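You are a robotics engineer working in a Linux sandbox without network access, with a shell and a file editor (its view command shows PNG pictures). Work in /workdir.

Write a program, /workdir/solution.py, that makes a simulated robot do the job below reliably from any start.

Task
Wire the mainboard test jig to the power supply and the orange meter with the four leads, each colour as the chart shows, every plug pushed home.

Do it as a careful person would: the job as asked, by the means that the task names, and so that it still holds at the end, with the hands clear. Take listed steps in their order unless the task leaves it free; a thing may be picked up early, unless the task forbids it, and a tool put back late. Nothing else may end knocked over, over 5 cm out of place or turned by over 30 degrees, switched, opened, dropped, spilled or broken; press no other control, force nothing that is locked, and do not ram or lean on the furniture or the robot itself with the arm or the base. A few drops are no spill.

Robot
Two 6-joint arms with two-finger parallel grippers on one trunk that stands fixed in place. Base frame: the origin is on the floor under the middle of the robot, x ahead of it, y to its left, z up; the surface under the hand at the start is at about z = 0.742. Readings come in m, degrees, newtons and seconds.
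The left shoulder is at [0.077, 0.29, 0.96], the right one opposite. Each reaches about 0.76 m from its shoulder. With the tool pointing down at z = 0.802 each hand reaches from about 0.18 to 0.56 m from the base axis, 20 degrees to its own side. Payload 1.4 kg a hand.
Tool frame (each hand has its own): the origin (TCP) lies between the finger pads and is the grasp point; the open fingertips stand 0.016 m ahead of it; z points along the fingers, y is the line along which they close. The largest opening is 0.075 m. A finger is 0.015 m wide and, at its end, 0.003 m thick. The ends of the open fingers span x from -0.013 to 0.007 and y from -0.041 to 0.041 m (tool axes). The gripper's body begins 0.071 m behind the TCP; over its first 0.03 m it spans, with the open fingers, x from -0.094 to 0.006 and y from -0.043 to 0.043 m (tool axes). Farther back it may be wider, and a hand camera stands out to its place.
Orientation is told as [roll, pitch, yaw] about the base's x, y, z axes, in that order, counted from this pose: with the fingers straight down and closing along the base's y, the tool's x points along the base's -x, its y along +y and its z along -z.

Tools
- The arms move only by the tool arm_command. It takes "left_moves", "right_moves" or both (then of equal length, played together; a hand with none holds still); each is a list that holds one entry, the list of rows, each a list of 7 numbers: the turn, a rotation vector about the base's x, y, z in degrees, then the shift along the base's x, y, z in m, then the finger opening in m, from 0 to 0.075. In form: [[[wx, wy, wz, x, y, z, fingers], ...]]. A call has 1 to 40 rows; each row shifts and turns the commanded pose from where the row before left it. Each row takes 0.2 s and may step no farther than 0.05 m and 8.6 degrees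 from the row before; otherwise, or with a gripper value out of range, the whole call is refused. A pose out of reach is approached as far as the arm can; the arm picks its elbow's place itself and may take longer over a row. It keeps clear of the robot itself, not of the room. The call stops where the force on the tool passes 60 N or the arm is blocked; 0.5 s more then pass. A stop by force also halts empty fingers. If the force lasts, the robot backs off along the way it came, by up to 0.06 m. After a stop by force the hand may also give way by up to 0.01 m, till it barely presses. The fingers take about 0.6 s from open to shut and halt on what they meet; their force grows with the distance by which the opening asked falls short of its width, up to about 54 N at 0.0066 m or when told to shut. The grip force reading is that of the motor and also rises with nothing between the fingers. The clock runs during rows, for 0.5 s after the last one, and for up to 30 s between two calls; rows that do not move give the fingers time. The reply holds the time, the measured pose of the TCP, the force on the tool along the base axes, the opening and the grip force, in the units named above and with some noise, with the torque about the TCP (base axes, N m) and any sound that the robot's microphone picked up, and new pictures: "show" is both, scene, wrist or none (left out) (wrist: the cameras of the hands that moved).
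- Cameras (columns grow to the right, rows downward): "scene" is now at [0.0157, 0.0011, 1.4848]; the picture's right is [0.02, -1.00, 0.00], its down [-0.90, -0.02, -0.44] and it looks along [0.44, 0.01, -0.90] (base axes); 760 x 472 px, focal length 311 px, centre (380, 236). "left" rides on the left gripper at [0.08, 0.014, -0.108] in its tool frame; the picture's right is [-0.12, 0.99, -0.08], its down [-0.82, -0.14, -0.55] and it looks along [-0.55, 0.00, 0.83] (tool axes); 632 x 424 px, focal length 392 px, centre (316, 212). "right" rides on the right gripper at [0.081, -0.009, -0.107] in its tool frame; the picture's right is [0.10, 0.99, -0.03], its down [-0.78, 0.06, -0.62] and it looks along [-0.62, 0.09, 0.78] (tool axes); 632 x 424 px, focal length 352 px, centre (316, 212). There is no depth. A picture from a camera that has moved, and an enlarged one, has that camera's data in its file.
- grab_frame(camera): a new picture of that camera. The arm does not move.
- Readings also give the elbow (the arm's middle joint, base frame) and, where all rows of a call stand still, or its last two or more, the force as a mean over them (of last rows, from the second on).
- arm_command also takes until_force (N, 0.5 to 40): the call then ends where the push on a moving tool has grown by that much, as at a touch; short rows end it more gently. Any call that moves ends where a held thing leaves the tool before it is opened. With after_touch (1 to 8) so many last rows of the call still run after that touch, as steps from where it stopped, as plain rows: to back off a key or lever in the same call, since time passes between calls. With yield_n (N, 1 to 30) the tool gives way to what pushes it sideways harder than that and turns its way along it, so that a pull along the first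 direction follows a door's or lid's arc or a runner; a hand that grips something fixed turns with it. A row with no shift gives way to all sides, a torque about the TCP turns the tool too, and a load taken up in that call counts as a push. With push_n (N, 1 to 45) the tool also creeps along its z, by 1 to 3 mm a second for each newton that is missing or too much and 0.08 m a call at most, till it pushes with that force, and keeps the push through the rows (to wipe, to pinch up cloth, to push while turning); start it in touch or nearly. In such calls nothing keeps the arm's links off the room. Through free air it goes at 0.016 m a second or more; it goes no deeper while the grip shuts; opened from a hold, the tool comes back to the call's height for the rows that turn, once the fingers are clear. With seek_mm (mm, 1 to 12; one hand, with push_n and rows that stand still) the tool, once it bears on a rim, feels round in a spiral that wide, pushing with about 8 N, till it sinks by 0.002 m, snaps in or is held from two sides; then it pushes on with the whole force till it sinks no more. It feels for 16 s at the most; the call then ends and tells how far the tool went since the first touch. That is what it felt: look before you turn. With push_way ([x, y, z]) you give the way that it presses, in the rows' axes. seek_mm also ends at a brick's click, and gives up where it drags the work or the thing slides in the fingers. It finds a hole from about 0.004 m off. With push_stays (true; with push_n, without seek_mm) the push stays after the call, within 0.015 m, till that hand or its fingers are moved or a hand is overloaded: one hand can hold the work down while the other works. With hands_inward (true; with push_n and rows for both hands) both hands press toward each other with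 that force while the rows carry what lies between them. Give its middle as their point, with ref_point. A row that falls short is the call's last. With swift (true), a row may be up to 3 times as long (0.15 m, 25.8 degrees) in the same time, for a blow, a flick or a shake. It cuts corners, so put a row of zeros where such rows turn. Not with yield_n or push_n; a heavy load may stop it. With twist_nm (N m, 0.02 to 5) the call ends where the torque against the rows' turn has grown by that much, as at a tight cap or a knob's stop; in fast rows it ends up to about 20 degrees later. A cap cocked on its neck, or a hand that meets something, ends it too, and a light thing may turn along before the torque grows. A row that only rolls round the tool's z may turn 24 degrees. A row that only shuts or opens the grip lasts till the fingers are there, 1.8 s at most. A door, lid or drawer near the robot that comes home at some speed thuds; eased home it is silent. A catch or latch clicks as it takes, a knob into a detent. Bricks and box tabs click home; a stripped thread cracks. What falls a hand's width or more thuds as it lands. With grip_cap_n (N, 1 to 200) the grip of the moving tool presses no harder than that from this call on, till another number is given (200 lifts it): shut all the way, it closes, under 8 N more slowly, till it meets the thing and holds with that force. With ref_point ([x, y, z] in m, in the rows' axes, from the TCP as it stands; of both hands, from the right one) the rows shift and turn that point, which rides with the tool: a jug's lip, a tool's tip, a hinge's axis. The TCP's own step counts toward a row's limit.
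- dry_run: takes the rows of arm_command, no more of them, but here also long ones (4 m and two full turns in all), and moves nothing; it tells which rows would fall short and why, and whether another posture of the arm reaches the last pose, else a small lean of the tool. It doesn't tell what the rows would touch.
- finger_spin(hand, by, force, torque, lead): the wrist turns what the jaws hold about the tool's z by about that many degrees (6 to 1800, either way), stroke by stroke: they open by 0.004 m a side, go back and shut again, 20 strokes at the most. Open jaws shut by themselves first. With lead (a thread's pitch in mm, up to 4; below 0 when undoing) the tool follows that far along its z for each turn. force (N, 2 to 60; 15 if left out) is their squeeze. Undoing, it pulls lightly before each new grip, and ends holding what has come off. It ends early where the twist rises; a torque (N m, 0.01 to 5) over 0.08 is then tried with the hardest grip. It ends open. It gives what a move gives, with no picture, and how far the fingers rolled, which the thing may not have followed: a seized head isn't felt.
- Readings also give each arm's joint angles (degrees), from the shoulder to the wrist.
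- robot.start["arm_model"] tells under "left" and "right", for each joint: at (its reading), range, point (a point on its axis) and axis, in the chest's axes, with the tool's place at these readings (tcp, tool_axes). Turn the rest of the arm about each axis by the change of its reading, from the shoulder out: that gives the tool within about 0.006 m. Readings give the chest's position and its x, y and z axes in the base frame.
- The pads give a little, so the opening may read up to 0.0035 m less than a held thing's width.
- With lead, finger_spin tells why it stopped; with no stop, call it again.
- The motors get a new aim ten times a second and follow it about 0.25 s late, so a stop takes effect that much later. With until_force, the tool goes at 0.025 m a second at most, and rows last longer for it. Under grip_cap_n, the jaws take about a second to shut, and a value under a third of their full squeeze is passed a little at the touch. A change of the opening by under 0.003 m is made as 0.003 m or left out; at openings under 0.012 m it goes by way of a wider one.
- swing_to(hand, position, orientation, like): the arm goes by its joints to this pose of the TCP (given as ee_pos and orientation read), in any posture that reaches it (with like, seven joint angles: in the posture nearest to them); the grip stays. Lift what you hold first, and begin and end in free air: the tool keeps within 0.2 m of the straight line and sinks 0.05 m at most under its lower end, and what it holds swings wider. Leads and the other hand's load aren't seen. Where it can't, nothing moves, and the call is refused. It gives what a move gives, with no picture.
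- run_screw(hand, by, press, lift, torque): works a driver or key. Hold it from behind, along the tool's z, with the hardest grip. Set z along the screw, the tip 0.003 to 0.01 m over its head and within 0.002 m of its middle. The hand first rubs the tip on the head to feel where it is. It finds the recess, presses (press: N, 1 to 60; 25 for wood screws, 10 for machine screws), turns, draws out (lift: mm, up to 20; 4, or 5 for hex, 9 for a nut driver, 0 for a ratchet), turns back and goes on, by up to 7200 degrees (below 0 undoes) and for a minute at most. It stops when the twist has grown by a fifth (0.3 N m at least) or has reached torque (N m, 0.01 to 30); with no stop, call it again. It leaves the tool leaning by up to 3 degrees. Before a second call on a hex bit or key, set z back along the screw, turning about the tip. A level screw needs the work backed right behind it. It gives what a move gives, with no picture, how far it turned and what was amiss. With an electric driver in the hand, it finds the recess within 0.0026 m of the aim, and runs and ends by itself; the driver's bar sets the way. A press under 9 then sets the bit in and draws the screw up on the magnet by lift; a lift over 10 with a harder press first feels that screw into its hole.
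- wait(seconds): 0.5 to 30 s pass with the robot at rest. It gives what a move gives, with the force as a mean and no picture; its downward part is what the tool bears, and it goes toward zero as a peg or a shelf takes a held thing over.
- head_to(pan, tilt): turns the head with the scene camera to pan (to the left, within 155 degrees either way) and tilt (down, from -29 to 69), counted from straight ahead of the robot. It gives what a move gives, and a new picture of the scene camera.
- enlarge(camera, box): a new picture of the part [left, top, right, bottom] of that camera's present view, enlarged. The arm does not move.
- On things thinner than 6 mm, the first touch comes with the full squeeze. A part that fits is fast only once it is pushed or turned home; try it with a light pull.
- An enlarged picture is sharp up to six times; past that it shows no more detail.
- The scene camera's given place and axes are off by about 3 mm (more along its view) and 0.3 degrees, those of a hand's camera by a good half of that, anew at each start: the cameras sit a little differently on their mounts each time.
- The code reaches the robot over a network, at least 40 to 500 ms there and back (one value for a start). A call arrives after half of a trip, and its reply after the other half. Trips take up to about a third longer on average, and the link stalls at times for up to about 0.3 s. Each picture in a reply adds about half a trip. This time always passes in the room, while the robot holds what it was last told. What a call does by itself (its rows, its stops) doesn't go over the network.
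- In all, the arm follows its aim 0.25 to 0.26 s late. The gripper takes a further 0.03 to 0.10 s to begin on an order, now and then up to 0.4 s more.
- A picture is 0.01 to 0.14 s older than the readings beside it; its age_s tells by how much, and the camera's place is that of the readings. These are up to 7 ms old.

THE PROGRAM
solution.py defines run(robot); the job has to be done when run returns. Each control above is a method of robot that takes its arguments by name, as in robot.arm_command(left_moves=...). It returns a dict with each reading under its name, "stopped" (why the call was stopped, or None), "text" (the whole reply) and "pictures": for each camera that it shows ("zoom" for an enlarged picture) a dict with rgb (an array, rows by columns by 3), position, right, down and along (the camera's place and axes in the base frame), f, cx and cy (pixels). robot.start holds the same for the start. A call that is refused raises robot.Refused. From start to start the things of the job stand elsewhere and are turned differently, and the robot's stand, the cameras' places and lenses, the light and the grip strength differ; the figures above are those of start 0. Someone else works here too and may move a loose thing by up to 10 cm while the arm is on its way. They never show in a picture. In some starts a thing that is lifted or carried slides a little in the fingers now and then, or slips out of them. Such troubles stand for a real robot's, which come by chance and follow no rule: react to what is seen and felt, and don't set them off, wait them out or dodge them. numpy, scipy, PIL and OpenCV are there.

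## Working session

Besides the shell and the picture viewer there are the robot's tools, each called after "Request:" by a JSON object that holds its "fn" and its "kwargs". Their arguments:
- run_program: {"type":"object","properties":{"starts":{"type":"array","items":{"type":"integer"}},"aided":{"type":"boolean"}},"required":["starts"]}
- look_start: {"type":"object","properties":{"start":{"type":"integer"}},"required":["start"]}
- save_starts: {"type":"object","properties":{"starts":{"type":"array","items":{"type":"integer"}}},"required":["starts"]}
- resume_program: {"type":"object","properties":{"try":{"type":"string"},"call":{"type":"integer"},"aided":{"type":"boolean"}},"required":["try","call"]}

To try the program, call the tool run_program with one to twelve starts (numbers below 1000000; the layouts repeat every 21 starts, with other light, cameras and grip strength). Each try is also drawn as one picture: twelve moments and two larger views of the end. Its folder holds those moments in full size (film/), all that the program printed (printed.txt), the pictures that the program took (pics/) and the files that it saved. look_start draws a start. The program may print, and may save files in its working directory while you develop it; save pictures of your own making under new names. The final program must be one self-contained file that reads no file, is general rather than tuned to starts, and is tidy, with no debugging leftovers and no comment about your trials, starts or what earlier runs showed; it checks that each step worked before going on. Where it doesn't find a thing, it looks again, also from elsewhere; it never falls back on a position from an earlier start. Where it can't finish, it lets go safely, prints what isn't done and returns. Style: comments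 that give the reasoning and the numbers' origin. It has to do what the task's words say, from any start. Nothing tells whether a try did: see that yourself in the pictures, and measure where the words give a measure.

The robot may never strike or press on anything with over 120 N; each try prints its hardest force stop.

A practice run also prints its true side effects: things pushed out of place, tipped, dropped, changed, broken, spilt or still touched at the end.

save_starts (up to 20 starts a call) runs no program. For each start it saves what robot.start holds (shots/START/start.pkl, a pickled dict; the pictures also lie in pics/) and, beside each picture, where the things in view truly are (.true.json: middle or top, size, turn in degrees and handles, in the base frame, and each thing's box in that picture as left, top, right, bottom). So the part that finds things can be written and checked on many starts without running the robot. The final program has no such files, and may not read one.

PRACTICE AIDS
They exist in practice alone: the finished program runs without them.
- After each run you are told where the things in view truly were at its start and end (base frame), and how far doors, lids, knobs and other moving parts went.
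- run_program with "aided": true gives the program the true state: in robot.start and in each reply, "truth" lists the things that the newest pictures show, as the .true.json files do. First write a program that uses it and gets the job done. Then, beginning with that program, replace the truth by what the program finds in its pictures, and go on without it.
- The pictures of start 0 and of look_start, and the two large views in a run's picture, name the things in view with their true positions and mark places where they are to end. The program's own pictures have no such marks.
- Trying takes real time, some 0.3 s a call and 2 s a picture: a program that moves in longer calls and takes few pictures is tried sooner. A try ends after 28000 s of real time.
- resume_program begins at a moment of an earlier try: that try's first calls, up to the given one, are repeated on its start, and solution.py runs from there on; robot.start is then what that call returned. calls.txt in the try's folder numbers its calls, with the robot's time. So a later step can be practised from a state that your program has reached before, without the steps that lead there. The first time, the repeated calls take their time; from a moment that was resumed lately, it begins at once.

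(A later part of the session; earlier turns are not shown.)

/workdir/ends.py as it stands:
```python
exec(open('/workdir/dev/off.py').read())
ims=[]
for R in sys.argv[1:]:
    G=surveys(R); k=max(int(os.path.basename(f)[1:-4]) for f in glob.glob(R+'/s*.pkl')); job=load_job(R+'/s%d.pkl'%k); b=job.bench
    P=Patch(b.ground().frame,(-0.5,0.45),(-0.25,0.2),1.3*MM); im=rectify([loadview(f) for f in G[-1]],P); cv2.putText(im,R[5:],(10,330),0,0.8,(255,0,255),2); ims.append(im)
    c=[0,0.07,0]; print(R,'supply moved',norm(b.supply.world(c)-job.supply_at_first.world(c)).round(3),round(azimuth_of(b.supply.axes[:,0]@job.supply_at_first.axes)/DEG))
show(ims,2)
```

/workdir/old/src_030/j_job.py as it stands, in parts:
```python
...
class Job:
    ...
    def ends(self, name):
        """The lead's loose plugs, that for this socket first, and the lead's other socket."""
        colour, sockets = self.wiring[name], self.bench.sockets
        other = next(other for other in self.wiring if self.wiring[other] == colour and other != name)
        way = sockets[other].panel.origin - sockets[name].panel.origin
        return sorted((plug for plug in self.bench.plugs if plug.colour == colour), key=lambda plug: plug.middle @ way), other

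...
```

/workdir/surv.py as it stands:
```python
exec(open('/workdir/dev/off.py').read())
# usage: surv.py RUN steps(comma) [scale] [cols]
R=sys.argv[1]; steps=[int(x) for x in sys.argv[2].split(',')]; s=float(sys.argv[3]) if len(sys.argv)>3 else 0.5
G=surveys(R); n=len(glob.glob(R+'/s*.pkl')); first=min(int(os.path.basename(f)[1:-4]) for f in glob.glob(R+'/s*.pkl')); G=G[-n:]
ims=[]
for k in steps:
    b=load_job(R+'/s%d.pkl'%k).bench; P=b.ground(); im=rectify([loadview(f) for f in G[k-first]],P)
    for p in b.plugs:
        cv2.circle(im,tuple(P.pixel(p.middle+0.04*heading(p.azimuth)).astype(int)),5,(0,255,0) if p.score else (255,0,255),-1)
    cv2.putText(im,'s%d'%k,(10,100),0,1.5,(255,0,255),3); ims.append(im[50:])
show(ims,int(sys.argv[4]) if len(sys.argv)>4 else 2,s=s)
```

Request:
{"fn": "run_program", "kwargs": {"starts": [11,12,13,14,15,16,17,18,19,20,113,134]}}

```text
start 11: the program ran to its end; ended at 1999 s after 1138 calls; force stops 0; side effects: none; picture: runs/066_start11/film.png
truly, at the start (base frame, m): red patch lead middle [0.373, 0.139, 0.735]; red banana plug middle [0.3, 0.36, 0.737], turned 20.0 degrees; red banana plug middle [0.441, -0.084, 0.737], turned 17.0 degrees; yellow patch lead middle [0.407, -0.04, 0.735]; yellow banana plug middle [0.395, 0.181, 0.737], turned 30.0 degrees; yellow banana plug middle [0.463, -0.257, 0.737], turned 30.0 degrees; black patch lead middle [0.321, 0.148, 0.736]; black banana plug middle [0.23, 0.319, 0.737], turned 86.0 degrees; black banana plug middle [0.329, -0.081, 0.737], turned 14.0 degrees; blue patch lead middle [0.355, 0.073, 0.735]; blue banana plug middle [0.343, 0.304, 0.737], turned -5.0 degrees; blue banana plug middle [0.382, -0.16, 0.737], turned 6.0 degrees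; small power supply middle [0.455, 0.369, 0.792], turned -54.0 degrees; orange meter middle [0.574, -0.147, 0.749], turned -78.0 degrees
truly, at the end (base frame, m): red patch lead middle [0.425, 0.309, 0.764]; red banana plug middle [0.449, 0.222, 0.766], turned 83.0 degrees; red banana plug middle [0.474, 0.346, 0.763], turned 139.0 degrees; yellow patch lead middle [0.472, -0.044, 0.779]; yellow banana plug middle [0.529, -0.182, 0.77], turned 130.0 degrees; yellow banana plug middle [0.491, 0.032, 0.767], turned -61.0 degrees; black patch lead middle [0.362, 0.236, 0.774]; black banana plug middle [0.422, 0.388, 0.763], turned 141.0 degrees; black banana plug middle [0.461, 0.168, 0.766], turned -28.0 degrees; blue patch lead middle [0.449, -0.046, 0.841]; blue banana plug middle [0.479, 0.086, 0.766], turned -110.0 degrees

start 12: the program ran to its end; ended at 1306 s after 764 calls; force stops 0; side effects: none; picture: runs/066_start12/film.png
truly, at the start (base frame, m): red patch lead middle [0.444, 0.115, 0.74]; red banana plug middle [0.452, 0.34, 0.74], turned -31.0 degrees; red banana plug middle [0.51, -0.07, 0.74], turned 46.0 degrees; yellow patch lead middle [0.435, 0.025, 0.74]; yellow banana plug middle [0.36, 0.221, 0.74], turned 48.0 degrees; yellow banana plug middle [0.441, -0.205, 0.74], turned 9.0 degrees; black patch lead middle [0.394, 0.196, 0.737]; black banana plug middle [0.372, 0.408, 0.74], turned -46.0 degrees; black banana plug middle [0.396, -0.018, 0.74], turned -36.0 degrees; blue patch lead middle [0.304, 0.05, 0.736]; blue banana plug middle [0.322, 0.263, 0.74], turned -36.0 degrees; blue banana plug middle [0.382, -0.158, 0.74], turned -2.0 degrees; small power supply middle [0.552, 0.425, 0.797],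 turned -103.0 degrees
truly, at the end (base frame, m): red patch lead middle [0.444, 0.283, 0.759]; red banana plug middle [0.531, 0.233, 0.77], turned 80.0 degrees; red banana plug middle [0.473, 0.407, 0.767], turned 77.0 degrees; yellow patch lead middle [0.537, -0.058, 0.789]; yellow banana plug middle [0.547, -0.184, 0.774], turned -58.0 degrees; yellow banana plug middle [0.543, 0.031, 0.77], turned 31.0 degrees; black patch lead middle [0.473, 0.31, 0.759]; black banana plug middle [0.535, 0.175, 0.77], turned -99.0 degrees; black banana plug middle [0.49, 0.474, 0.767], turned -104.0 degrees; blue patch lead middle [0.52, -0.003, 0.778]; blue banana plug middle [0.546, -0.159, 0.774], turned 114.0 degrees; blue banana plug middle [0.54, 0.089, 0.77], turned -65.0 degrees

start 13: the program ran to its end; ended at 1243 s after 722 calls; force stops 0; side effects: none; picture: runs/066_start13/film.png
truly, at the start (base frame, m): red patch lead middle [0.45, -0.088, 0.739]; red banana plug middle [0.502, 0.124, 0.741], turned 6.0 degrees; red banana plug middle [0.474, -0.291, 0.741], turned -7.0 degrees; yellow patch lead middle [0.415, -0.252, 0.738]; yellow banana plug middle [0.469, -0.037, 0.741], turned -10.0 degrees; yellow banana plug middle [0.419, -0.473, 0.741], turned -20.0 degrees; black patch lead middle [0.359, -0.015, 0.738]; black banana plug middle [0.356, 0.182, 0.741], turned 51.0 degrees; black banana plug middle [0.284, -0.229, 0.741], turned 0.0 degrees; blue patch lead middle [0.343, -0.205, 0.738]; blue banana plug middle [0.416, 0.009, 0.741], turned -29.0 degrees; blue banana plug middle [0.387, -0.421, 0.741], turned 45.0 degrees; orange meter middle [0.525, -0.385, 0.753], turned -97.0 degrees; small power supply middle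 [0.622, 0.256, 0.798], turned -75.0 degrees
truly, at the end (base frame, m): red patch lead middle [0.497, 0.053, 0.769]; red banana plug middle [0.53, 0.008, 0.772], turned 62.0 degrees; red banana plug middle [0.563, 0.204, 0.768], turned -74.0 degrees; yellow patch lead middle [0.442, -0.274, 0.797]; yellow banana plug middle [0.469, -0.404, 0.775], turned -9.0 degrees; yellow banana plug middle [0.505, -0.191, 0.771], turned -133.0 degrees; black patch lead middle [0.486, 0.08, 0.766]; black banana plug middle [0.544, 0.27, 0.768], turned 106.0 degrees; blue patch lead middle [0.451, -0.238, 0.787]; blue banana plug middle [0.472, -0.378, 0.775], turned -2.0 degrees; blue banana plug middle [0.512, -0.134, 0.771], turned -145.0 degrees; door lever middle [0.216, 0.598, 1.016], turned to -0.0 degrees (shut 0.0, open 40.0)
truly, parts that move: door lever turns from 0 (shut) to 40 (open) degrees: -0 at the start, -0 to -0 on the way, -0 at the end

start 14: the program ran to its end; ended at 529 s after 248 calls; force stops 0; side effects: rig blue lead b on the floor; rig blue lead a is still touched; picture: runs/066_start14/film.png
truly, at the start (base frame, m): red patch lead middle [0.472, 0.287, 0.741]; red banana plug middle [0.355, 0.458, 0.744], turned 69.0 degrees; red banana plug middle [0.48, 0.062, 0.744], turned -16.0 degrees; yellow patch lead middle [0.407, 0.032, 0.741]; yellow banana plug middle [0.41, 0.221, 0.744], turned -42.0 degrees; yellow banana plug middle [0.543, -0.145, 0.744], turned 52.0 degrees; black patch lead middle [0.415, 0.378, 0.741]; black banana plug middle [0.39, 0.612, 0.744], turned 2.0 degrees; black banana plug middle [0.453, 0.145, 0.744], turned 10.0 degrees; blue patch lead middle [0.322, 0.016, 0.74];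 blue banana plug middle [0.294, 0.241, 0.744], turned 22.0 degrees; blue banana plug middle [0.381, -0.177, 0.744], turned 66.0 degrees; small power supply middle [0.538, 0.514, 0.801], turned -102.0 degrees
truly, at the end (base frame, m): red patch lead middle [0.472, 0.287, 0.741]; red banana plug middle [0.355, 0.458, 0.744], turned 69.0 degrees; red banana plug middle [0.48, 0.062, 0.744], turned -16.0 degrees; yellow patch lead middle [0.484, 0.084, 0.757]; yellow banana plug middle [0.449, -0.119, 0.744], turned 179.0 degrees; yellow banana plug middle [0.557, 0.128, 0.775], turned -57.0 degrees; black patch lead middle [0.415, 0.378, 0.741]; black banana plug middle [0.39, 0.612, 0.744], turned 2.0 degrees; black banana plug middle [0.453, 0.145, 0.744], turned 10.0 degrees; blue patch lead middle [0.251, 0.152, 0.04]; blue banana plug middle [0.348, 0.338, 0.004], turned 173.0 degrees

start 15: the program ran to its end; ended at 1848 s after 1036 calls; force stops 0; side effects: none; picture: runs/066_start15/film.png
truly, at the start (base frame, m): red patch lead middle [0.439, 0.239, 0.744]; red banana plug middle [0.383, 0.47, 0.747], turned 15.0 degrees; red banana plug middle [0.494, 0.008, 0.747], turned 14.0 degrees; yellow patch lead middle [0.375, 0.183, 0.744]; yellow banana plug middle [0.326, 0.391, 0.747], turned 41.0 degrees; yellow banana plug middle [0.464, -0.007, 0.747], turned 56.0 degrees; black patch lead middle [0.401, 0.3, 0.744]; black banana plug middle [0.32, 0.501, 0.747], turned 45.0 degrees; black banana plug middle [0.438, 0.069, 0.747], turned 11.0 degrees; blue patch lead middle [0.368, 0.064, 0.744]; blue banana plug middle [0.321, 0.256, 0.747], turned 52.0 degrees; blue banana plug middle [0.397, -0.125, 0.747],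 turned 62.0 degrees; small power supply middle [0.509, 0.527, 0.805], turned -96.0 degrees
truly, at the end (base frame, m): red patch lead middle [0.45, 0.419, 0.77]; red banana plug middle [0.52, 0.348, 0.779], turned 14.0 degrees; red banana plug middle [0.431, 0.499, 0.775], turned 85.0 degrees; yellow patch lead middle [0.544, 0.034, 0.791]; yellow banana plug middle [0.566, 0.146, 0.778], turned 65.0 degrees; yellow banana plug middle [0.604, -0.064, 0.783], turned -143.0 degrees; black patch lead middle [0.447, 0.403, 0.775]; black banana plug middle [0.533, 0.29, 0.778], turned 96.0 degrees; black banana plug middle [0.439, 0.57, 0.775], turned -96.0 degrees; blue patch lead middle [0.522, 0.065, 0.815]; blue banana plug middle [0.553, 0.204, 0.778], turned -35.0 degrees

start 16: the program ran to its end; ended at 1935 s after 1000 calls; force stops 0; side effects: none; picture: runs/066_start16/film.png
truly, at the start (base frame, m): red patch lead middle [0.415, -0.019, 0.744]; red banana plug middle [0.394, 0.196, 0.746], turned 38.0 degrees; red banana plug middle [0.41, -0.251, 0.746], turned -5.0 degrees; yellow patch lead middle [0.335, -0.003, 0.743]; yellow banana plug middle [0.359, 0.196, 0.746], turned -37.0 degrees; yellow banana plug middle [0.37, -0.202, 0.746], turned -33.0 degrees; black patch lead middle [0.418, 0.052, 0.746]; black banana plug middle [0.508, 0.25, 0.746], turned -39.0 degrees; black banana plug middle [0.451, -0.152, 0.746], turned 30.0 degrees; blue patch lead middle [0.38, -0.197, 0.742]; blue banana plug middle [0.36, 0.019, 0.746], turned 28.0 degrees; blue banana plug middle [0.36, -0.403, 0.746], turned 14.0 degrees; orange meter middle [0.511, -0.333, 0.757], turned -99.0 degrees; small power supply middle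 [0.624, 0.229, 0.802], turned -106.0 degrees
truly, at the end (base frame, m): red patch lead middle [0.452, 0.154, 0.777]; red banana plug middle [0.531, 0.059, 0.776], turned 31.0 degrees; red banana plug middle [0.54, 0.212, 0.772], turned -101.0 degrees; yellow patch lead middle [0.473, -0.253, 0.804]; yellow banana plug middle [0.498, -0.138, 0.775], turned 34.0 degrees; yellow banana plug middle [0.454, -0.349, 0.779], turned -79.0 degrees; black patch lead middle [0.477, 0.129, 0.782]; black banana plug middle [0.522, 0.003, 0.775], turned 63.0 degrees; black banana plug middle [0.556, 0.279, 0.772], turned 71.0 degrees; blue patch lead middle [0.468, -0.169, 0.787]; blue banana plug middle [0.459, -0.324, 0.779], turned 90.0 degrees; blue banana plug middle [0.508, -0.082, 0.775], turned -70.0 degrees; door lever middle [0.239, 0.661, 1.02], turned to -0.0 degrees (shut 0.0, open 40.0)
truly, parts that move: door lever turns from 0 (shut) to 40 (open) degrees: -0 at the start, -0 to -0 on the way, -0 at the end

start 17: the program ran to its end; ended at 1186 s after 661 calls; force stops 0; side effects: none; picture: runs/066_start17/film.png
truly, at the start (base frame, m): red patch lead middle [0.39, 0.023, 0.743]; red banana plug middle [0.369, 0.255, 0.746], turned 6.0 degrees; red banana plug middle [0.396, -0.212, 0.746], turned 2.0 degrees; yellow patch lead middle [0.349, -0.079, 0.743]; yellow banana plug middle [0.423, 0.14, 0.746], turned -31.0 degrees; yellow banana plug middle [0.366, -0.306, 0.746], turned 22.0 degrees; black patch lead middle [0.415, 0.079, 0.743]; black banana plug middle [0.434, 0.31, 0.746], turned -25.0 degrees; black banana plug middle [0.421, -0.157, 0.746], turned 2.0 degrees; blue patch lead middle [0.274, -0.267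, 0.743]; blue banana plug middle [0.3, -0.052, 0.746], turned -26.0 degrees; blue banana plug middle [0.356, -0.479, 0.746], turned 22.0 degrees; small power supply middle [0.534, 0.203, 0.801], turned -131.0 degrees; orange meter middle [0.5, -0.384, 0.758], turned -95.0 degrees
truly, at the end (base frame, m): red patch lead middle [0.453, 0.073, 0.786]; red banana plug middle [0.49, 0.006, 0.776], turned 60.0 degrees; red banana plug middle [0.458, 0.223, 0.772], turned 49.0 degrees; yellow patch lead middle [0.429, -0.254, 0.79]; yellow banana plug middle [0.445, -0.405, 0.779], turned 168.0 degrees; yellow banana plug middle [0.473, -0.19, 0.775], turned -81.0 degrees; black patch lead middle [0.449, 0.12, 0.787]; black banana plug middle [0.485, -0.049, 0.776], turned 54.0 degrees; black banana plug middle [0.502, 0.275, 0.772], turned 50.0 degrees; blue patch lead middle [0.509, -0.28, 0.814]; blue banana plug middle [0.478, -0.134, 0.775], turned 38.0 degrees; blue banana plug middle [0.448, -0.38, 0.779], turned -173.0 degrees

start 18: the program ran to its end; ended at 1523 s after 907 calls; force stops 0; side effects: none; picture: runs/066_start18/film.png
truly, at the start (base frame, m): red patch lead middle [0.497, 0.075, 0.752]; red banana plug middle [0.531, -0.159, 0.756], turned -3.0 degrees; yellow patch lead middle [0.449, -0.113, 0.752]; yellow banana plug middle [0.474, 0.102, 0.756], turned -24.0 degrees; yellow banana plug middle [0.456, -0.335, 0.756], turned -32.0 degrees; black patch lead middle [0.381, 0.071, 0.754]; black banana plug middle [0.387, 0.296, 0.756], turned -25.0 degrees; black banana plug middle [0.397, -0.162, 0.756], turned -5.0 degrees; blue patch lead middle [0.381, 0.085, 0.753]; blue banana plug middle [0.347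, 0.308, 0.756], turned -25.0 degrees; blue banana plug middle [0.415, -0.145, 0.756], turned 5.0 degrees; small power supply middle [0.599, 0.344, 0.813], turned -58.0 degrees
truly, at the end (base frame, m): red patch lead middle [0.508, 0.152, 0.79]; red banana plug middle [0.557, 0.164, 0.786], turned 86.0 degrees; red banana plug middle [0.555, 0.275, 0.783], turned -64.0 degrees; yellow patch lead middle [0.551, -0.105, 0.802]; yellow banana plug middle [0.577, -0.255, 0.79], turned 118.0 degrees; yellow banana plug middle [0.571, -0.041, 0.787], turned -72.0 degrees; black patch lead middle [0.491, 0.17, 0.78]; black banana plug middle [0.561, 0.105, 0.787], turned 78.0 degrees; black banana plug middle [0.518, 0.335, 0.783], turned -58.0 degrees; blue patch lead middle [0.563, -0.088, 0.805]; blue banana plug middle [0.567, 0.018, 0.787], turned 119.0 degrees; blue banana plug middle [0.575, -0.229, 0.791], turned -164.0 degrees

start 19: the program ran to its end; ended at 1344 s after 796 calls; force stops 0; side effects: none; picture: runs/066_start19/film.png
truly, at the start (base frame, m): red patch lead middle [0.488, 0.15, 0.751]; red banana plug middle [0.432, 0.368, 0.754], turned 49.0 degrees; red banana plug middle [0.546, -0.075, 0.754], turned 5.0 degrees; yellow patch lead middle [0.417, 0.069, 0.751]; yellow banana plug middle [0.378, 0.302, 0.754], turned 9.0 degrees; yellow banana plug middle [0.428, -0.166, 0.754], turned -2.0 degrees; black patch lead middle [0.383, 0.208, 0.752]; black banana plug middle [0.325, 0.411, 0.754], turned -25.0 degrees; black banana plug middle [0.471, 0.004, 0.754], turned -5.0 degrees; blue patch lead middle [0.385, -0.033, 0.751]; blue banana plug middle [0.329, 0.182, 0.754], turned -25.0 degrees; blue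 banana plug middle [0.505, -0.21, 0.755], turned 77.0 degrees; small power supply middle [0.516, 0.465, 0.81], turned -41.0 degrees
truly, at the end (base frame, m): red patch lead middle [0.456, 0.235, 0.79]; red banana plug middle [0.522, 0.234, 0.784], turned 85.0 degrees; red banana plug middle [0.495, 0.388, 0.781], turned 139.0 degrees; yellow patch lead middle [0.599, -0.062, 0.797]; yellow banana plug middle [0.602, -0.174, 0.788], turned -53.0 degrees; yellow banana plug middle [0.565, 0.039, 0.784], turned -61.0 degrees; black patch lead middle [0.427, 0.251, 0.78]; black banana plug middle [0.443, 0.433, 0.781], turned -41.0 degrees; blue patch lead middle [0.568, -0.01, 0.805]; blue banana plug middle [0.552, 0.095, 0.784], turned 123.0 degrees; blue banana plug middle [0.597, -0.149, 0.787], turned -65.0 degrees

start 20: the program ran to its end; ended at 1524 s after 764 calls; force stops 0; side effects: none; picture: runs/066_start20/film.png
truly, at the start (base frame, m): red patch lead middle [0.374, 0.007, 0.739]; red banana plug middle [0.289, 0.207, 0.741], turned 10.0 degrees; red banana plug middle [0.386, -0.21, 0.741], turned -30.0 degrees; yellow patch lead middle [0.404, -0.027, 0.737]; yellow banana plug middle [0.384, 0.18, 0.741], turned 26.0 degrees; yellow banana plug middle [0.35, -0.239, 0.741], turned 4.0 degrees; black patch lead middle [0.377, 0.141, 0.738]; black banana plug middle [0.349, 0.348, 0.741], turned 45.0 degrees; black banana plug middle [0.34, -0.09, 0.741], turned -15.0 degrees; blue patch lead middle [0.253, 0.017, 0.735]; blue banana plug middle [0.271, 0.22, 0.741], turned -46.0 degrees; blue banana plug middle [0.31, -0.198, 0.741], turned -14.0 degrees; orange meter middle [0.531, -0.257, 0.753], turned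 -90.0 degrees; small power supply middle [0.533, 0.364, 0.799], turned -131.0 degrees
truly, at the end (base frame, m): red patch lead middle [0.429, 0.254, 0.765]; red banana plug middle [0.487, 0.136, 0.772], turned 74.0 degrees; red banana plug middle [0.453, 0.387, 0.769], turned 51.0 degrees; yellow patch lead middle [0.529, -0.205, 0.828]; yellow banana plug middle [0.486, -0.071, 0.773], turned 51.0 degrees; yellow banana plug middle [0.476, -0.284, 0.776], turned 97.0 degrees; black patch lead middle [0.461, 0.271, 0.782]; black banana plug middle [0.487, 0.077, 0.771], turned 66.0 degrees; black banana plug middle [0.501, 0.439, 0.768], turned -131.0 degrees; blue patch lead middle [0.462, -0.105, 0.784]; blue banana plug middle [0.477, -0.258, 0.777], turned 90.0 degrees; blue banana plug middle [0.486, -0.012, 0.771], turned -61.0 degrees

start 113: the program ran to its end; ended at 1495 s after 932 calls; force stops 1, the hardest at 60 N; side effects: none; picture: runs/066_start113/film.png
truly, at the start (base frame, m): red patch lead middle [0.314, 0.124, 0.753]; red banana plug middle [0.254, 0.338, 0.755], turned -11.0 degrees; red banana plug middle [0.403, -0.086, 0.755], turned 42.0 degrees; yellow patch lead middle [0.401, 0.033, 0.753]; yellow banana plug middle [0.263, 0.219, 0.755], turned 25.0 degrees; yellow banana plug middle [0.486, -0.172, 0.755], turned 5.0 degrees; black patch lead middle [0.321, 0.131, 0.753]; black banana plug middle [0.193, 0.302, 0.755], turned -2.0 degrees; black banana plug middle [0.524, 0.02, 0.755], turned 73.0 degrees; blue patch lead middle [0.355, -0.118, 0.751]; blue banana plug middle [0.236, 0.081, 0.755], turned 37.0 degrees; blue banana plug middle [0.515, -0.247, 0.755], turned 92.0 degrees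; small power supply middle [0.314, 0.451, 0.812], turned -43.0 degrees
truly, at the end (base frame, m): red patch lead middle [0.315, 0.227, 0.782]; red banana plug middle [0.325, 0.353, 0.782], turned 154.0 degrees; red banana plug middle [0.387, 0.269, 0.785], turned -12.0 degrees; yellow patch lead middle [0.512, 0.029, 0.826]; yellow banana plug middle [0.59, -0.096, 0.789], turned 85.0 degrees; yellow banana plug middle [0.49, 0.094, 0.786], turned -55.0 degrees; black patch lead middle [0.282, 0.235, 0.786]; black banana plug middle [0.262, 0.383, 0.782], turned -27.0 degrees; black banana plug middle [0.416, 0.219, 0.785], turned -11.0 degrees; blue patch lead middle [0.58, 0.059, 0.832]; blue banana plug middle [0.46, 0.144, 0.785], turned 129.0 degrees; blue banana plug middle [0.577, -0.073, 0.788], turned -60.0 degrees

start 134: the program ran to its end; ended at 1385 s after 846 calls; force stops 1, the hardest at 60 N; side effects: none; picture: runs/066_start134/film.png
truly, at the start (base frame, m): red patch lead middle [0.316, 0.126, 0.753]; red banana plug middle [0.253, 0.343, 0.755], turned -8.0 degrees; red banana plug middle [0.403, -0.088, 0.755], turned 37.0 degrees; yellow patch lead middle [0.399, 0.034, 0.753]; yellow banana plug middle [0.251, 0.214, 0.755], turned 32.0 degrees; yellow banana plug middle [0.486, -0.173, 0.755], turned 4.0 degrees; black patch lead middle [0.323, 0.134, 0.753]; black banana plug middle [0.187, 0.307, 0.755], turned 6.0 degrees; black banana plug middle [0.525, 0.018, 0.755], turned 70.0 degrees; blue patch lead middle [0.355, -0.118, 0.751]; blue banana plug middle [0.236, 0.081, 0.755], turned 37.0 degrees; blue banana plug middle [0.516, -0.248, 0.755], turned 92.0 degrees; small power supply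 middle [0.314, 0.451, 0.812], turned -43.0 degrees
truly, at the end (base frame, m): red patch lead middle [0.309, 0.244, 0.777]; red banana plug middle [0.317, 0.347, 0.782], turned 149.0 degrees; red banana plug middle [0.387, 0.269, 0.786], turned -11.0 degrees; yellow patch lead middle [0.526, 0.033, 0.828]; yellow banana plug middle [0.59, -0.096, 0.789], turned 86.0 degrees; yellow banana plug middle [0.49, 0.094, 0.785], turned -55.0 degrees; black patch lead middle [0.282, 0.242, 0.771]; black banana plug middle [0.258, 0.385, 0.782], turned -32.0 degrees; black banana plug middle [0.417, 0.219, 0.785], turned -11.0 degrees; blue patch lead middle [0.58, 0.059, 0.835]; blue banana plug middle [0.46, 0.144, 0.786], turned 129.0 degrees; blue banana plug middle [0.577, -0.074, 0.79], turned -59.0 degrees
```

```bash
cd /workdir && cat > sm.sh <<'EOF'
for R in $(ls -d runs/$1_start* | sort -t t -k3 -n); do echo "== $R"; grep -v "^ \|KEPT\|^mount\|^cal" $R/printed.txt | cut -c1-150 | grep -v "^\(jig\|supply\|meter\) [A-Za-z0-9+ -]* \(red\|black\|blue\|yellow\) \[" | head -30; done; python3 ends.py $(ls -d runs/$1_start* | sort -t t -k3 -n)
EOF
bash sm.sh 066
```

```text
== runs/066_start11
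UNSEEN ['supply +']
UNSEEN ['supply +']
All eight plugs are home.
== runs/066_start12
All eight plugs are home.
== runs/066_start13
All eight plugs are home.
== runs/066_start14
Looking again: the blue lead was not found.
Looking again: the blue lead was not found.
Looking again: the blue lead was not found.
Traceback (most recent call last):
solmod.Failed: the pictures could not be made sense of

== runs/066_start15
Easing off: stopped in row 8 (left hand): the arm was blocked; the commanded pose is now the measured one.
supply -: the pin did not meet the panel where it should, so the plug or the panel has shifted.
meter COM: the fingers stayed 26.4 mm apart and did not get the blue lead.
All eight plugs are home.
== runs/066_start16
supply -: the pin did not meet the panel where it should, so the plug or the panel has shifted.
All eight plugs are home.
== runs/066_start17
All eight plugs are home.
== runs/066_start18
All eight plugs are home.
== runs/066_start19
jig 19 V: the fingers stayed 0.0 mm apart and did not get the red lead.
All eight plugs are home.
== runs/066_start20
All eight plugs are home.
== runs/066_start113
["right hand out of reach, approached as far as the arm can: row 1 (row 1: the arm can't take that pose from this posture; short by 0.0 m and 3.0 degr
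jig GND: the fingers stayed 25.9 mm apart and did not get the black lead.
turning supply 14.0
supply -: stopped in row 8 (left hand): the force on the tool passed its limit at 60 N (the readings are from after the stop); the commanded pose is n
turning supply 8.0
All eight plugs are home.
== runs/066_start134
turning supply 14.0
supply -: stopped in row 9 (left hand): the force on the tool passed its limit at 60 N (the readings are from after the stop); the commanded pose is n
turning supply 8.0
turning supply 8.0
All eight plugs are home.
runs/066_start11 supply moved 0.066 16
runs/066_start12 supply moved 0.001 0
runs/066_start13 supply moved 0.001 0
runs/066_start14 supply moved 0.0 0
runs/066_start15 supply moved 0.0 0
runs/066_start16 supply moved 0.006 3
runs/066_start17 supply moved 0.0 0
runs/066_start18 supply moved 0.0 0
runs/066_start19 supply moved 0.0 0
runs/066_start20 supply moved 0.0 0
runs/066_start113 supply moved 0.019 18
runs/066_start134 supply moved 0.025 13
```

View /workdir/view/a.png

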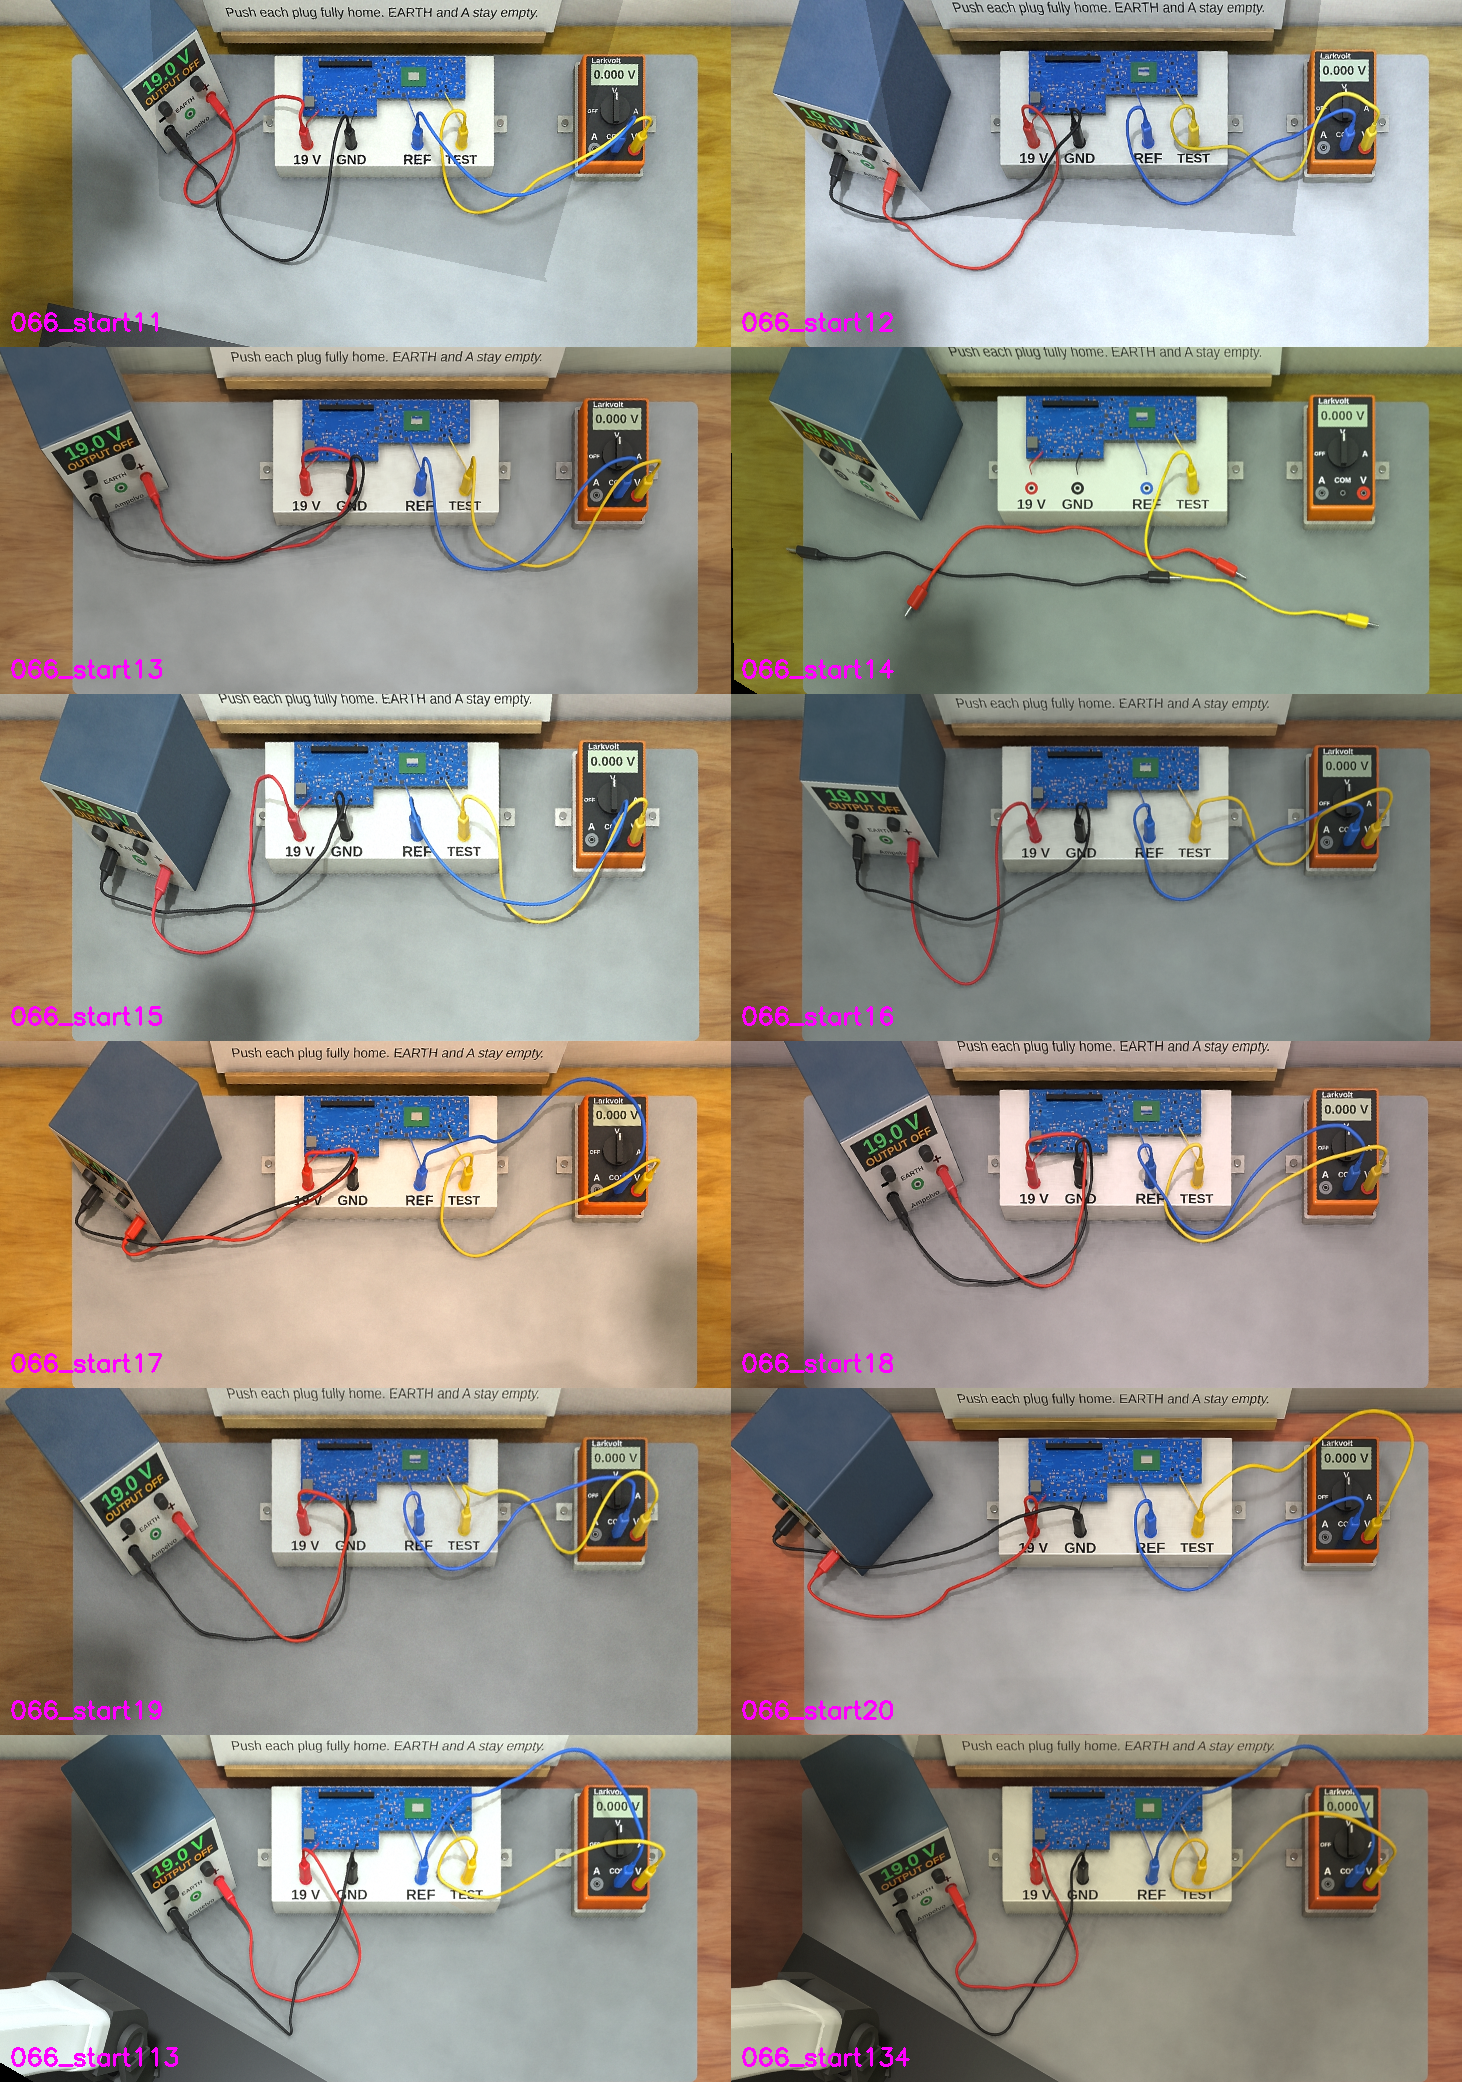

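```bash
cd /workdir && grep -v "^    \|^mount\|^cal" runs/066_start14/printed.txt | cut -c1-150 | head -50; grep -n heard runs/066_start14/printed.txt; python3 surv.py runs/066_start14 0,1 1 1; ls runs/066_start14
```

```text
  0.4  0.  -0.   0.1  0.1  0.3 -1.3  0.7 -1.8  0.1 -1.1  1.  -0.2  1.1  0.9 -1.5  0.6  0.4  1.1  0.5 -0.4 -0.1  0.5  0.  -0.3 -1.2  0.4  1.3 -0.3 -0.6
KEPT s0 at call 98 t 0 cpu 25
   task jig 19 V [-0.26 -0.12] 159 covered 0.0 crowd 0 0.0
   task jig 19 V [ 0.14 -0.09] 254 covered 0.0 crowd 0 0.0
   task jig GND [ 0.06 -0.1 ] 281 covered 0.4 crowd 0 3.4
   task jig GND [-0.4  -0.07] 88 covered 0.6 crowd 0 4.6
   task jig REF [ 0.36 -0.24] 335 covered 0.0 crowd 80 3.7
   task jig REF [-0.05 -0.23] 111 covered 0.0 crowd 0 1.0
   task jig TEST [ 0.36 -0.08] 323 covered 0.0 crowd 0 0.0
   task jig TEST [-0.01 -0.13] 46 covered 0.0 crowd 0 0.0
jig TEST yellow [ 0.36 -0.08] ('right', 0.0, array([0.87, 0.  , 0.48]))
  touch -4 [-0.2 -0.2 -1.8] [-2.4, 0.3, 4.3]
  grip 0.0106 [ 0.8  0.6 -1.2] [-2.6, -1.5, 3.6]
  dangle [-0.01 -0.13  0.54] [-0.  0.  0.] [-0.05  0.01 -0.01] [ 52.  36.  25.  36. -13. -99.] -0.08
  dangle [ 0.35 -0.16  0.51] [ 0.  0. -0.] [-0.04  0.03 -0.01] [  12.  -11.   91.   17.  -24. -107.] -0.06
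  dangle [ 0.33 -0.15  0.36] [ 0. -0.  0.] [-0.03  0.03 -0.01] [  22.   -7.  103.   22.   -4. -106.] -0.42
  dangle [ 0.16 -0.12  0.21] [ 0.  0. -0.] [-0.04  0.03 -0.01] [  42.   24.   93.   14.    5. -106.] -0.61
  ring yellow 0.87 [-0.5 -2.7  0. ] [ 0.5 -2.3 -0.6]
  [152] heard snap stopped None
KEPT s1 at call 164 t 0 cpu 39
   task jig 19 V [-0.26 -0.12] 159 covered 0.2 crowd 4 2.0
   task jig 19 V [ 0.14 -0.09] 254 covered 0.8 crowd 60 6.2
   task jig GND [ 0.06 -0.1 ] 280 covered 0.4 crowd 44 4.9
   task jig GND [-0.4  -0.07] 89 covered 0.6 crowd 0 4.6
   task jig REF [ 0.36 -0.24] 335 covered 0.0 crowd 76 3.5
   task jig REF [-0.05 -0.23] 111 covered 0.0 crowd 0 1.0
jig REF blue [-0.05 -0.23] None
  wipe (array([0.5437, 0.1774, 0.7742]), 3.0898284020391005)
KEPT s2 at call 180 t 0 cpu 47
   task jig 19 V [-0.26 -0.12] 159 covered 0.2 crowd 4 2.0
   task jig 19 V [ 0.14 -0.09] 254 covered 0.8 crowd 0 4.1
   task jig GND [ 0.06 -0.1 ] 280 covered 0.4 crowd 80 6.1
   task jig GND [-0.4  -0.07] 89 covered 0.6 crowd 0 4.6
   task jig REF [ 0.36 -0.24] 335 covered 0.0 crowd 76 4.0
   task jig REF [-0.05 -0.23] 111 covered 0.0 crowd 0 1.5
jig REF blue [-0.05 -0.23] None
  wipe (array([0.5434, 0.1752, 0.7742]), 3.112165655231756)
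KEPT s3 at call 196 t 0 cpu 55
   task jig 19 V [-0.26 -0.12] 159 covered 0.2 crowd 8 2.2
   task jig 19 V [ 0.14 -0.09] 254 covered 0.8 crowd 68 6.3
   task jig GND [ 0.06 -0.1 ] 280 covered 0.4 crowd 84 6.3
   task jig GND [-0.4  -0.07] 89 covered 0.6 crowd 0 4.6
   task jig REF [ 0.36 -0.24] 335 covered 0.0 crowd 76 4.5
   task jig REF [-0.05 -0.23] 111 covered 0.0 crowd 0 2.0
jig REF blue [-0.05 -0.23] None
  stage left 7.99 0 [-0.054 -0.234  0.089 -0.197] 111 111
  touch -1 [-0.8  1.4  1.8] [-0.8, -1.3, 22.1]
  grip 0.0106 [-1.2  1.2  2.3] [0.2, -1.6, 13.3]
  touch 2 [-1.1  0.2  2.4] [-3.4, 3.0, 5.8]
  [224] heard thud, thud stopped None
47:  [152] heard snap stopped None
80:  [224] heard thud, thud stopped None
81:  [225] heard thud, thud stopped None
calls.txt
film
film.png
hang_1_0.jpg
log.pkl
pics
printed.txt
s0.pkl
s1.pkl
s2.pkl
s3.pkl
solution.py
```

View /workdir/view/a.png

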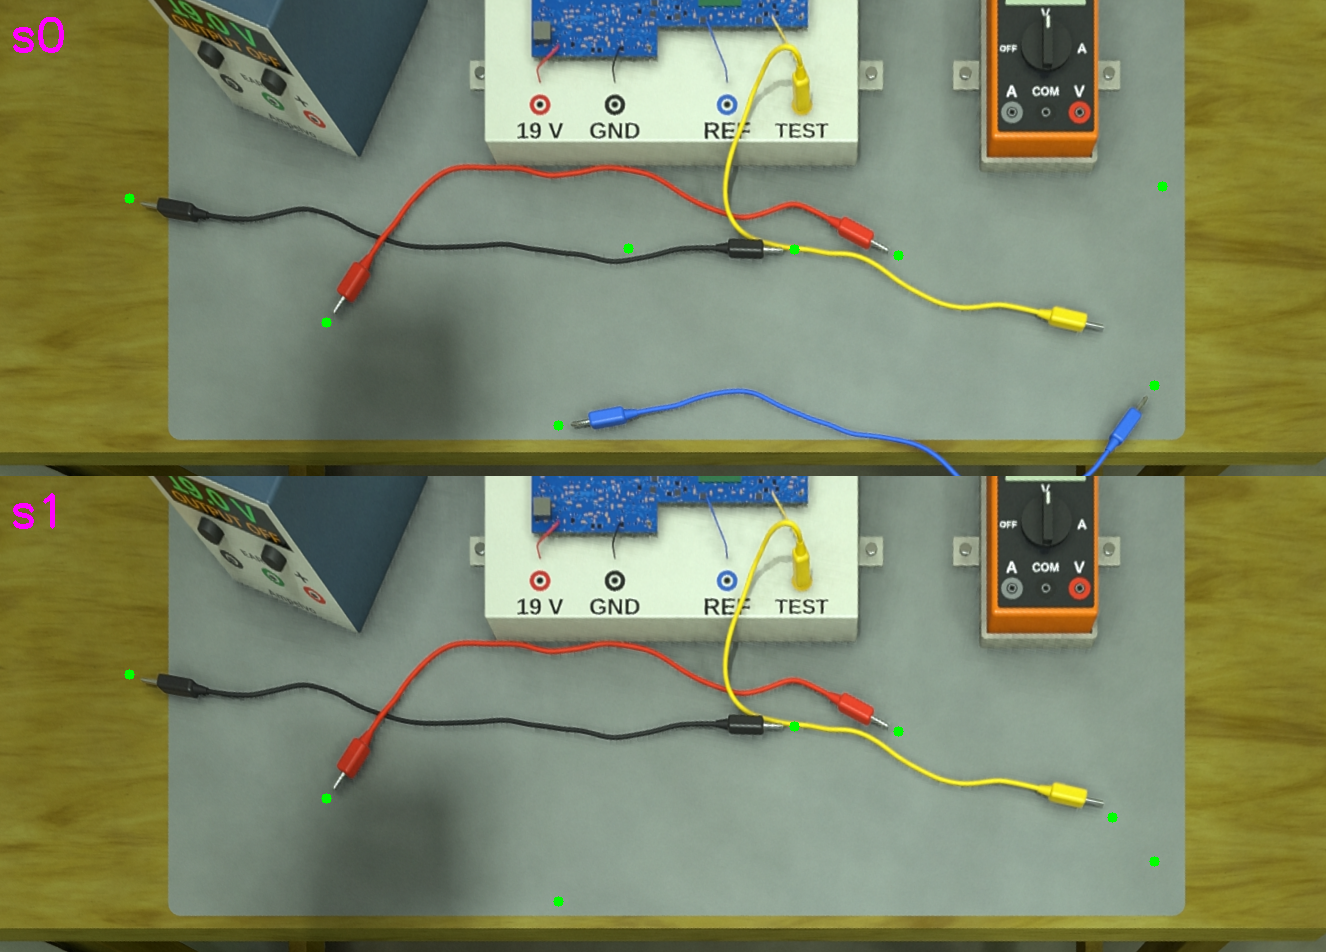

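```bash
cd /workdir && grep -v "^    press\|^mount\|^cal\|task\|touch\|dangle" runs/066_start11/printed.txt | cut -c1-150 | grep -A60 -m1 "^supply"; cat tr.sh
```

```text
supply - black [-0.31 -0.19] None
  stage left 5.74 0 [-0.308 -0.187 -0.188 -0.142] 70 90
  grip 0.0103 [ 1.4  0.4 -0.2] [-0.2, -0.6, 1.4]
KEPT s6 at call 502 t 0 cpu 86
supply - black [-0.19 -0.14] ('right', 0.0, array([-0.64,  0.  ,  0.77]))
  grip 0.0103 [ 1.1  0.7 -0.8] [-0.7, -2.2, 3.6]
  ring plain 0.86 [ 0.9 -1.3 -1.3] [ 1.2 -1.  -1.3]
    rolls -12.0 20.0
  [559] heard snap stopped None
KEPT s7 at call 571 t 0 cpu 92
supply + red [-0.33 -0.07] None
  stage left 6.94 0 [-0.328 -0.07  -0.094 -0.106] 210 -70
  grip 0.0103 [-4.8 -4.6  7.3] [-0.1, 0.1, 2.3]
KEPT s8 at call 607 t 0 cpu 97
supply + red [-0.1  -0.11] ('left', 0.1, array([-0.64,  0.  ,  0.77]))
  grip 0.0137 [ 1.8 -1.7 -0.8] [0.3, 2.7, 1.3]
  ring red 0.82 [ 0.4 -0.6  0.1] [ 0.4 -0.5  0.1]
    rolls -20.0 20.0
    gap -1.0 -0.9999606363777537 [ 59.  83.  -8. 107.  -2.  15.] [-0.0252  0.0694  0.1189]
    brace False
    rolls -20.0 20.0
    rolls -20.0 20.0
    gap -1.0 -0.9999322501773118 [ 55.  82.  -8. 107.  -2.  58.] [0.0202 0.0547 0.1189]
    brace False
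    rolls -20.0 20.0
    rolls -20.0 20.0
KEPT s9 at call 745 t 0 cpu 107
UNSEEN ['supply +']
supply + red [-0.18 -0.03] ('left', 0.0, array([-0.64,  0.  ,  0.77]))
  grip 0.0141 [ 2.8 -0.  -0.1] [-2.3, -0.6, 1.9]
  ring red 0.77 [ 2.  -2.1 -0.8] [ 1.9 -2.2 -0.7]
    rolls -20.0 20.0
    gap -1.0 -0.9999982216057614 [ 59.  83.  -8. 106.  -2. -26.] [0.0127 0.0873 0.1189]
    brace False
    rolls -20.0 20.0
    rolls -20.0 20.0
    gap -1.0 -0.9998113655298121 [ 58.  83.  -8. 107.  -0.  42.] [-0.0268  0.0653  0.1189]
    brace False
    rolls -20.0 20.0
    rolls -20.0 20.0
KEPT s10 at call 880 t 0 cpu 116
UNSEEN ['supply +']
supply + red [-0.17  0.  ] None
  rake
KEPT s11 at call 896 t 0 cpu 122
supply + red [-0.18 -0.07] ('left', 0.0, array([-0.64,  0.  ,  0.77]))
  grip 0.0103 [ 2.3 -0.8 -0.7] [-5.2, 1.1, 9.8]
  ring plain 0.66 [-15.2  12.7  19.8] [-14.2  14.4  19.3]
  ring plain 0.42 [-15.2  12.7 -19.8] [-20.4   4.2 -15.3]
  ring plain 0.74 [-15.2  12.7 -19.8] [-18.4   9.8 -18.2]
  ring red 0.56 [-0.8  0.7 -0.4] [-0.7  0.7 -0.4]
    rolls -20.0 20.0
  [952] heard snap stopped None
KEPT s12 at call 964 t 0 cpu 127
meter COM blue [ 0.3  -0.15] None
  stage right 3.18 0.037 [ 0.296 -0.144  0.321 -0.095] -81 -23
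  grip 0.0015 [2.4 0.2 1. ] [1.2, -1.6, 9.9]
KEPT s13 at call 1002 t 0 cpu 133
meter COM blue [ 0.33 -0.09] ('right', 0.3, array([-0.64,  0.  ,  0.77]))
  grip 0.0103 [ 1.9 -1.2 -0.4] [-2.4, 1.2, 2.6]
  ring plain 0.69 [  1.5 -19.9   0. ] [  2.3 -18.7  -4.5]
# tr.sh RUN fromKEPT toKEPT [cols]
awk "/KEPT $2 /{f=1} /KEPT $3 /{f=0} f" $1/printed.txt | grep -v "^ *$\|task\|dangle" | sed 's/    press //; s/  */ /g; s/\[ /[/g; s/\. / /g; s/\.\]/]/g; s/ \]/]/g' | cut -c1-100 | awk -v n=${4:-3} '{printf "%s%s", $0, (NR%n?" || ":"\n")}'; echo
```

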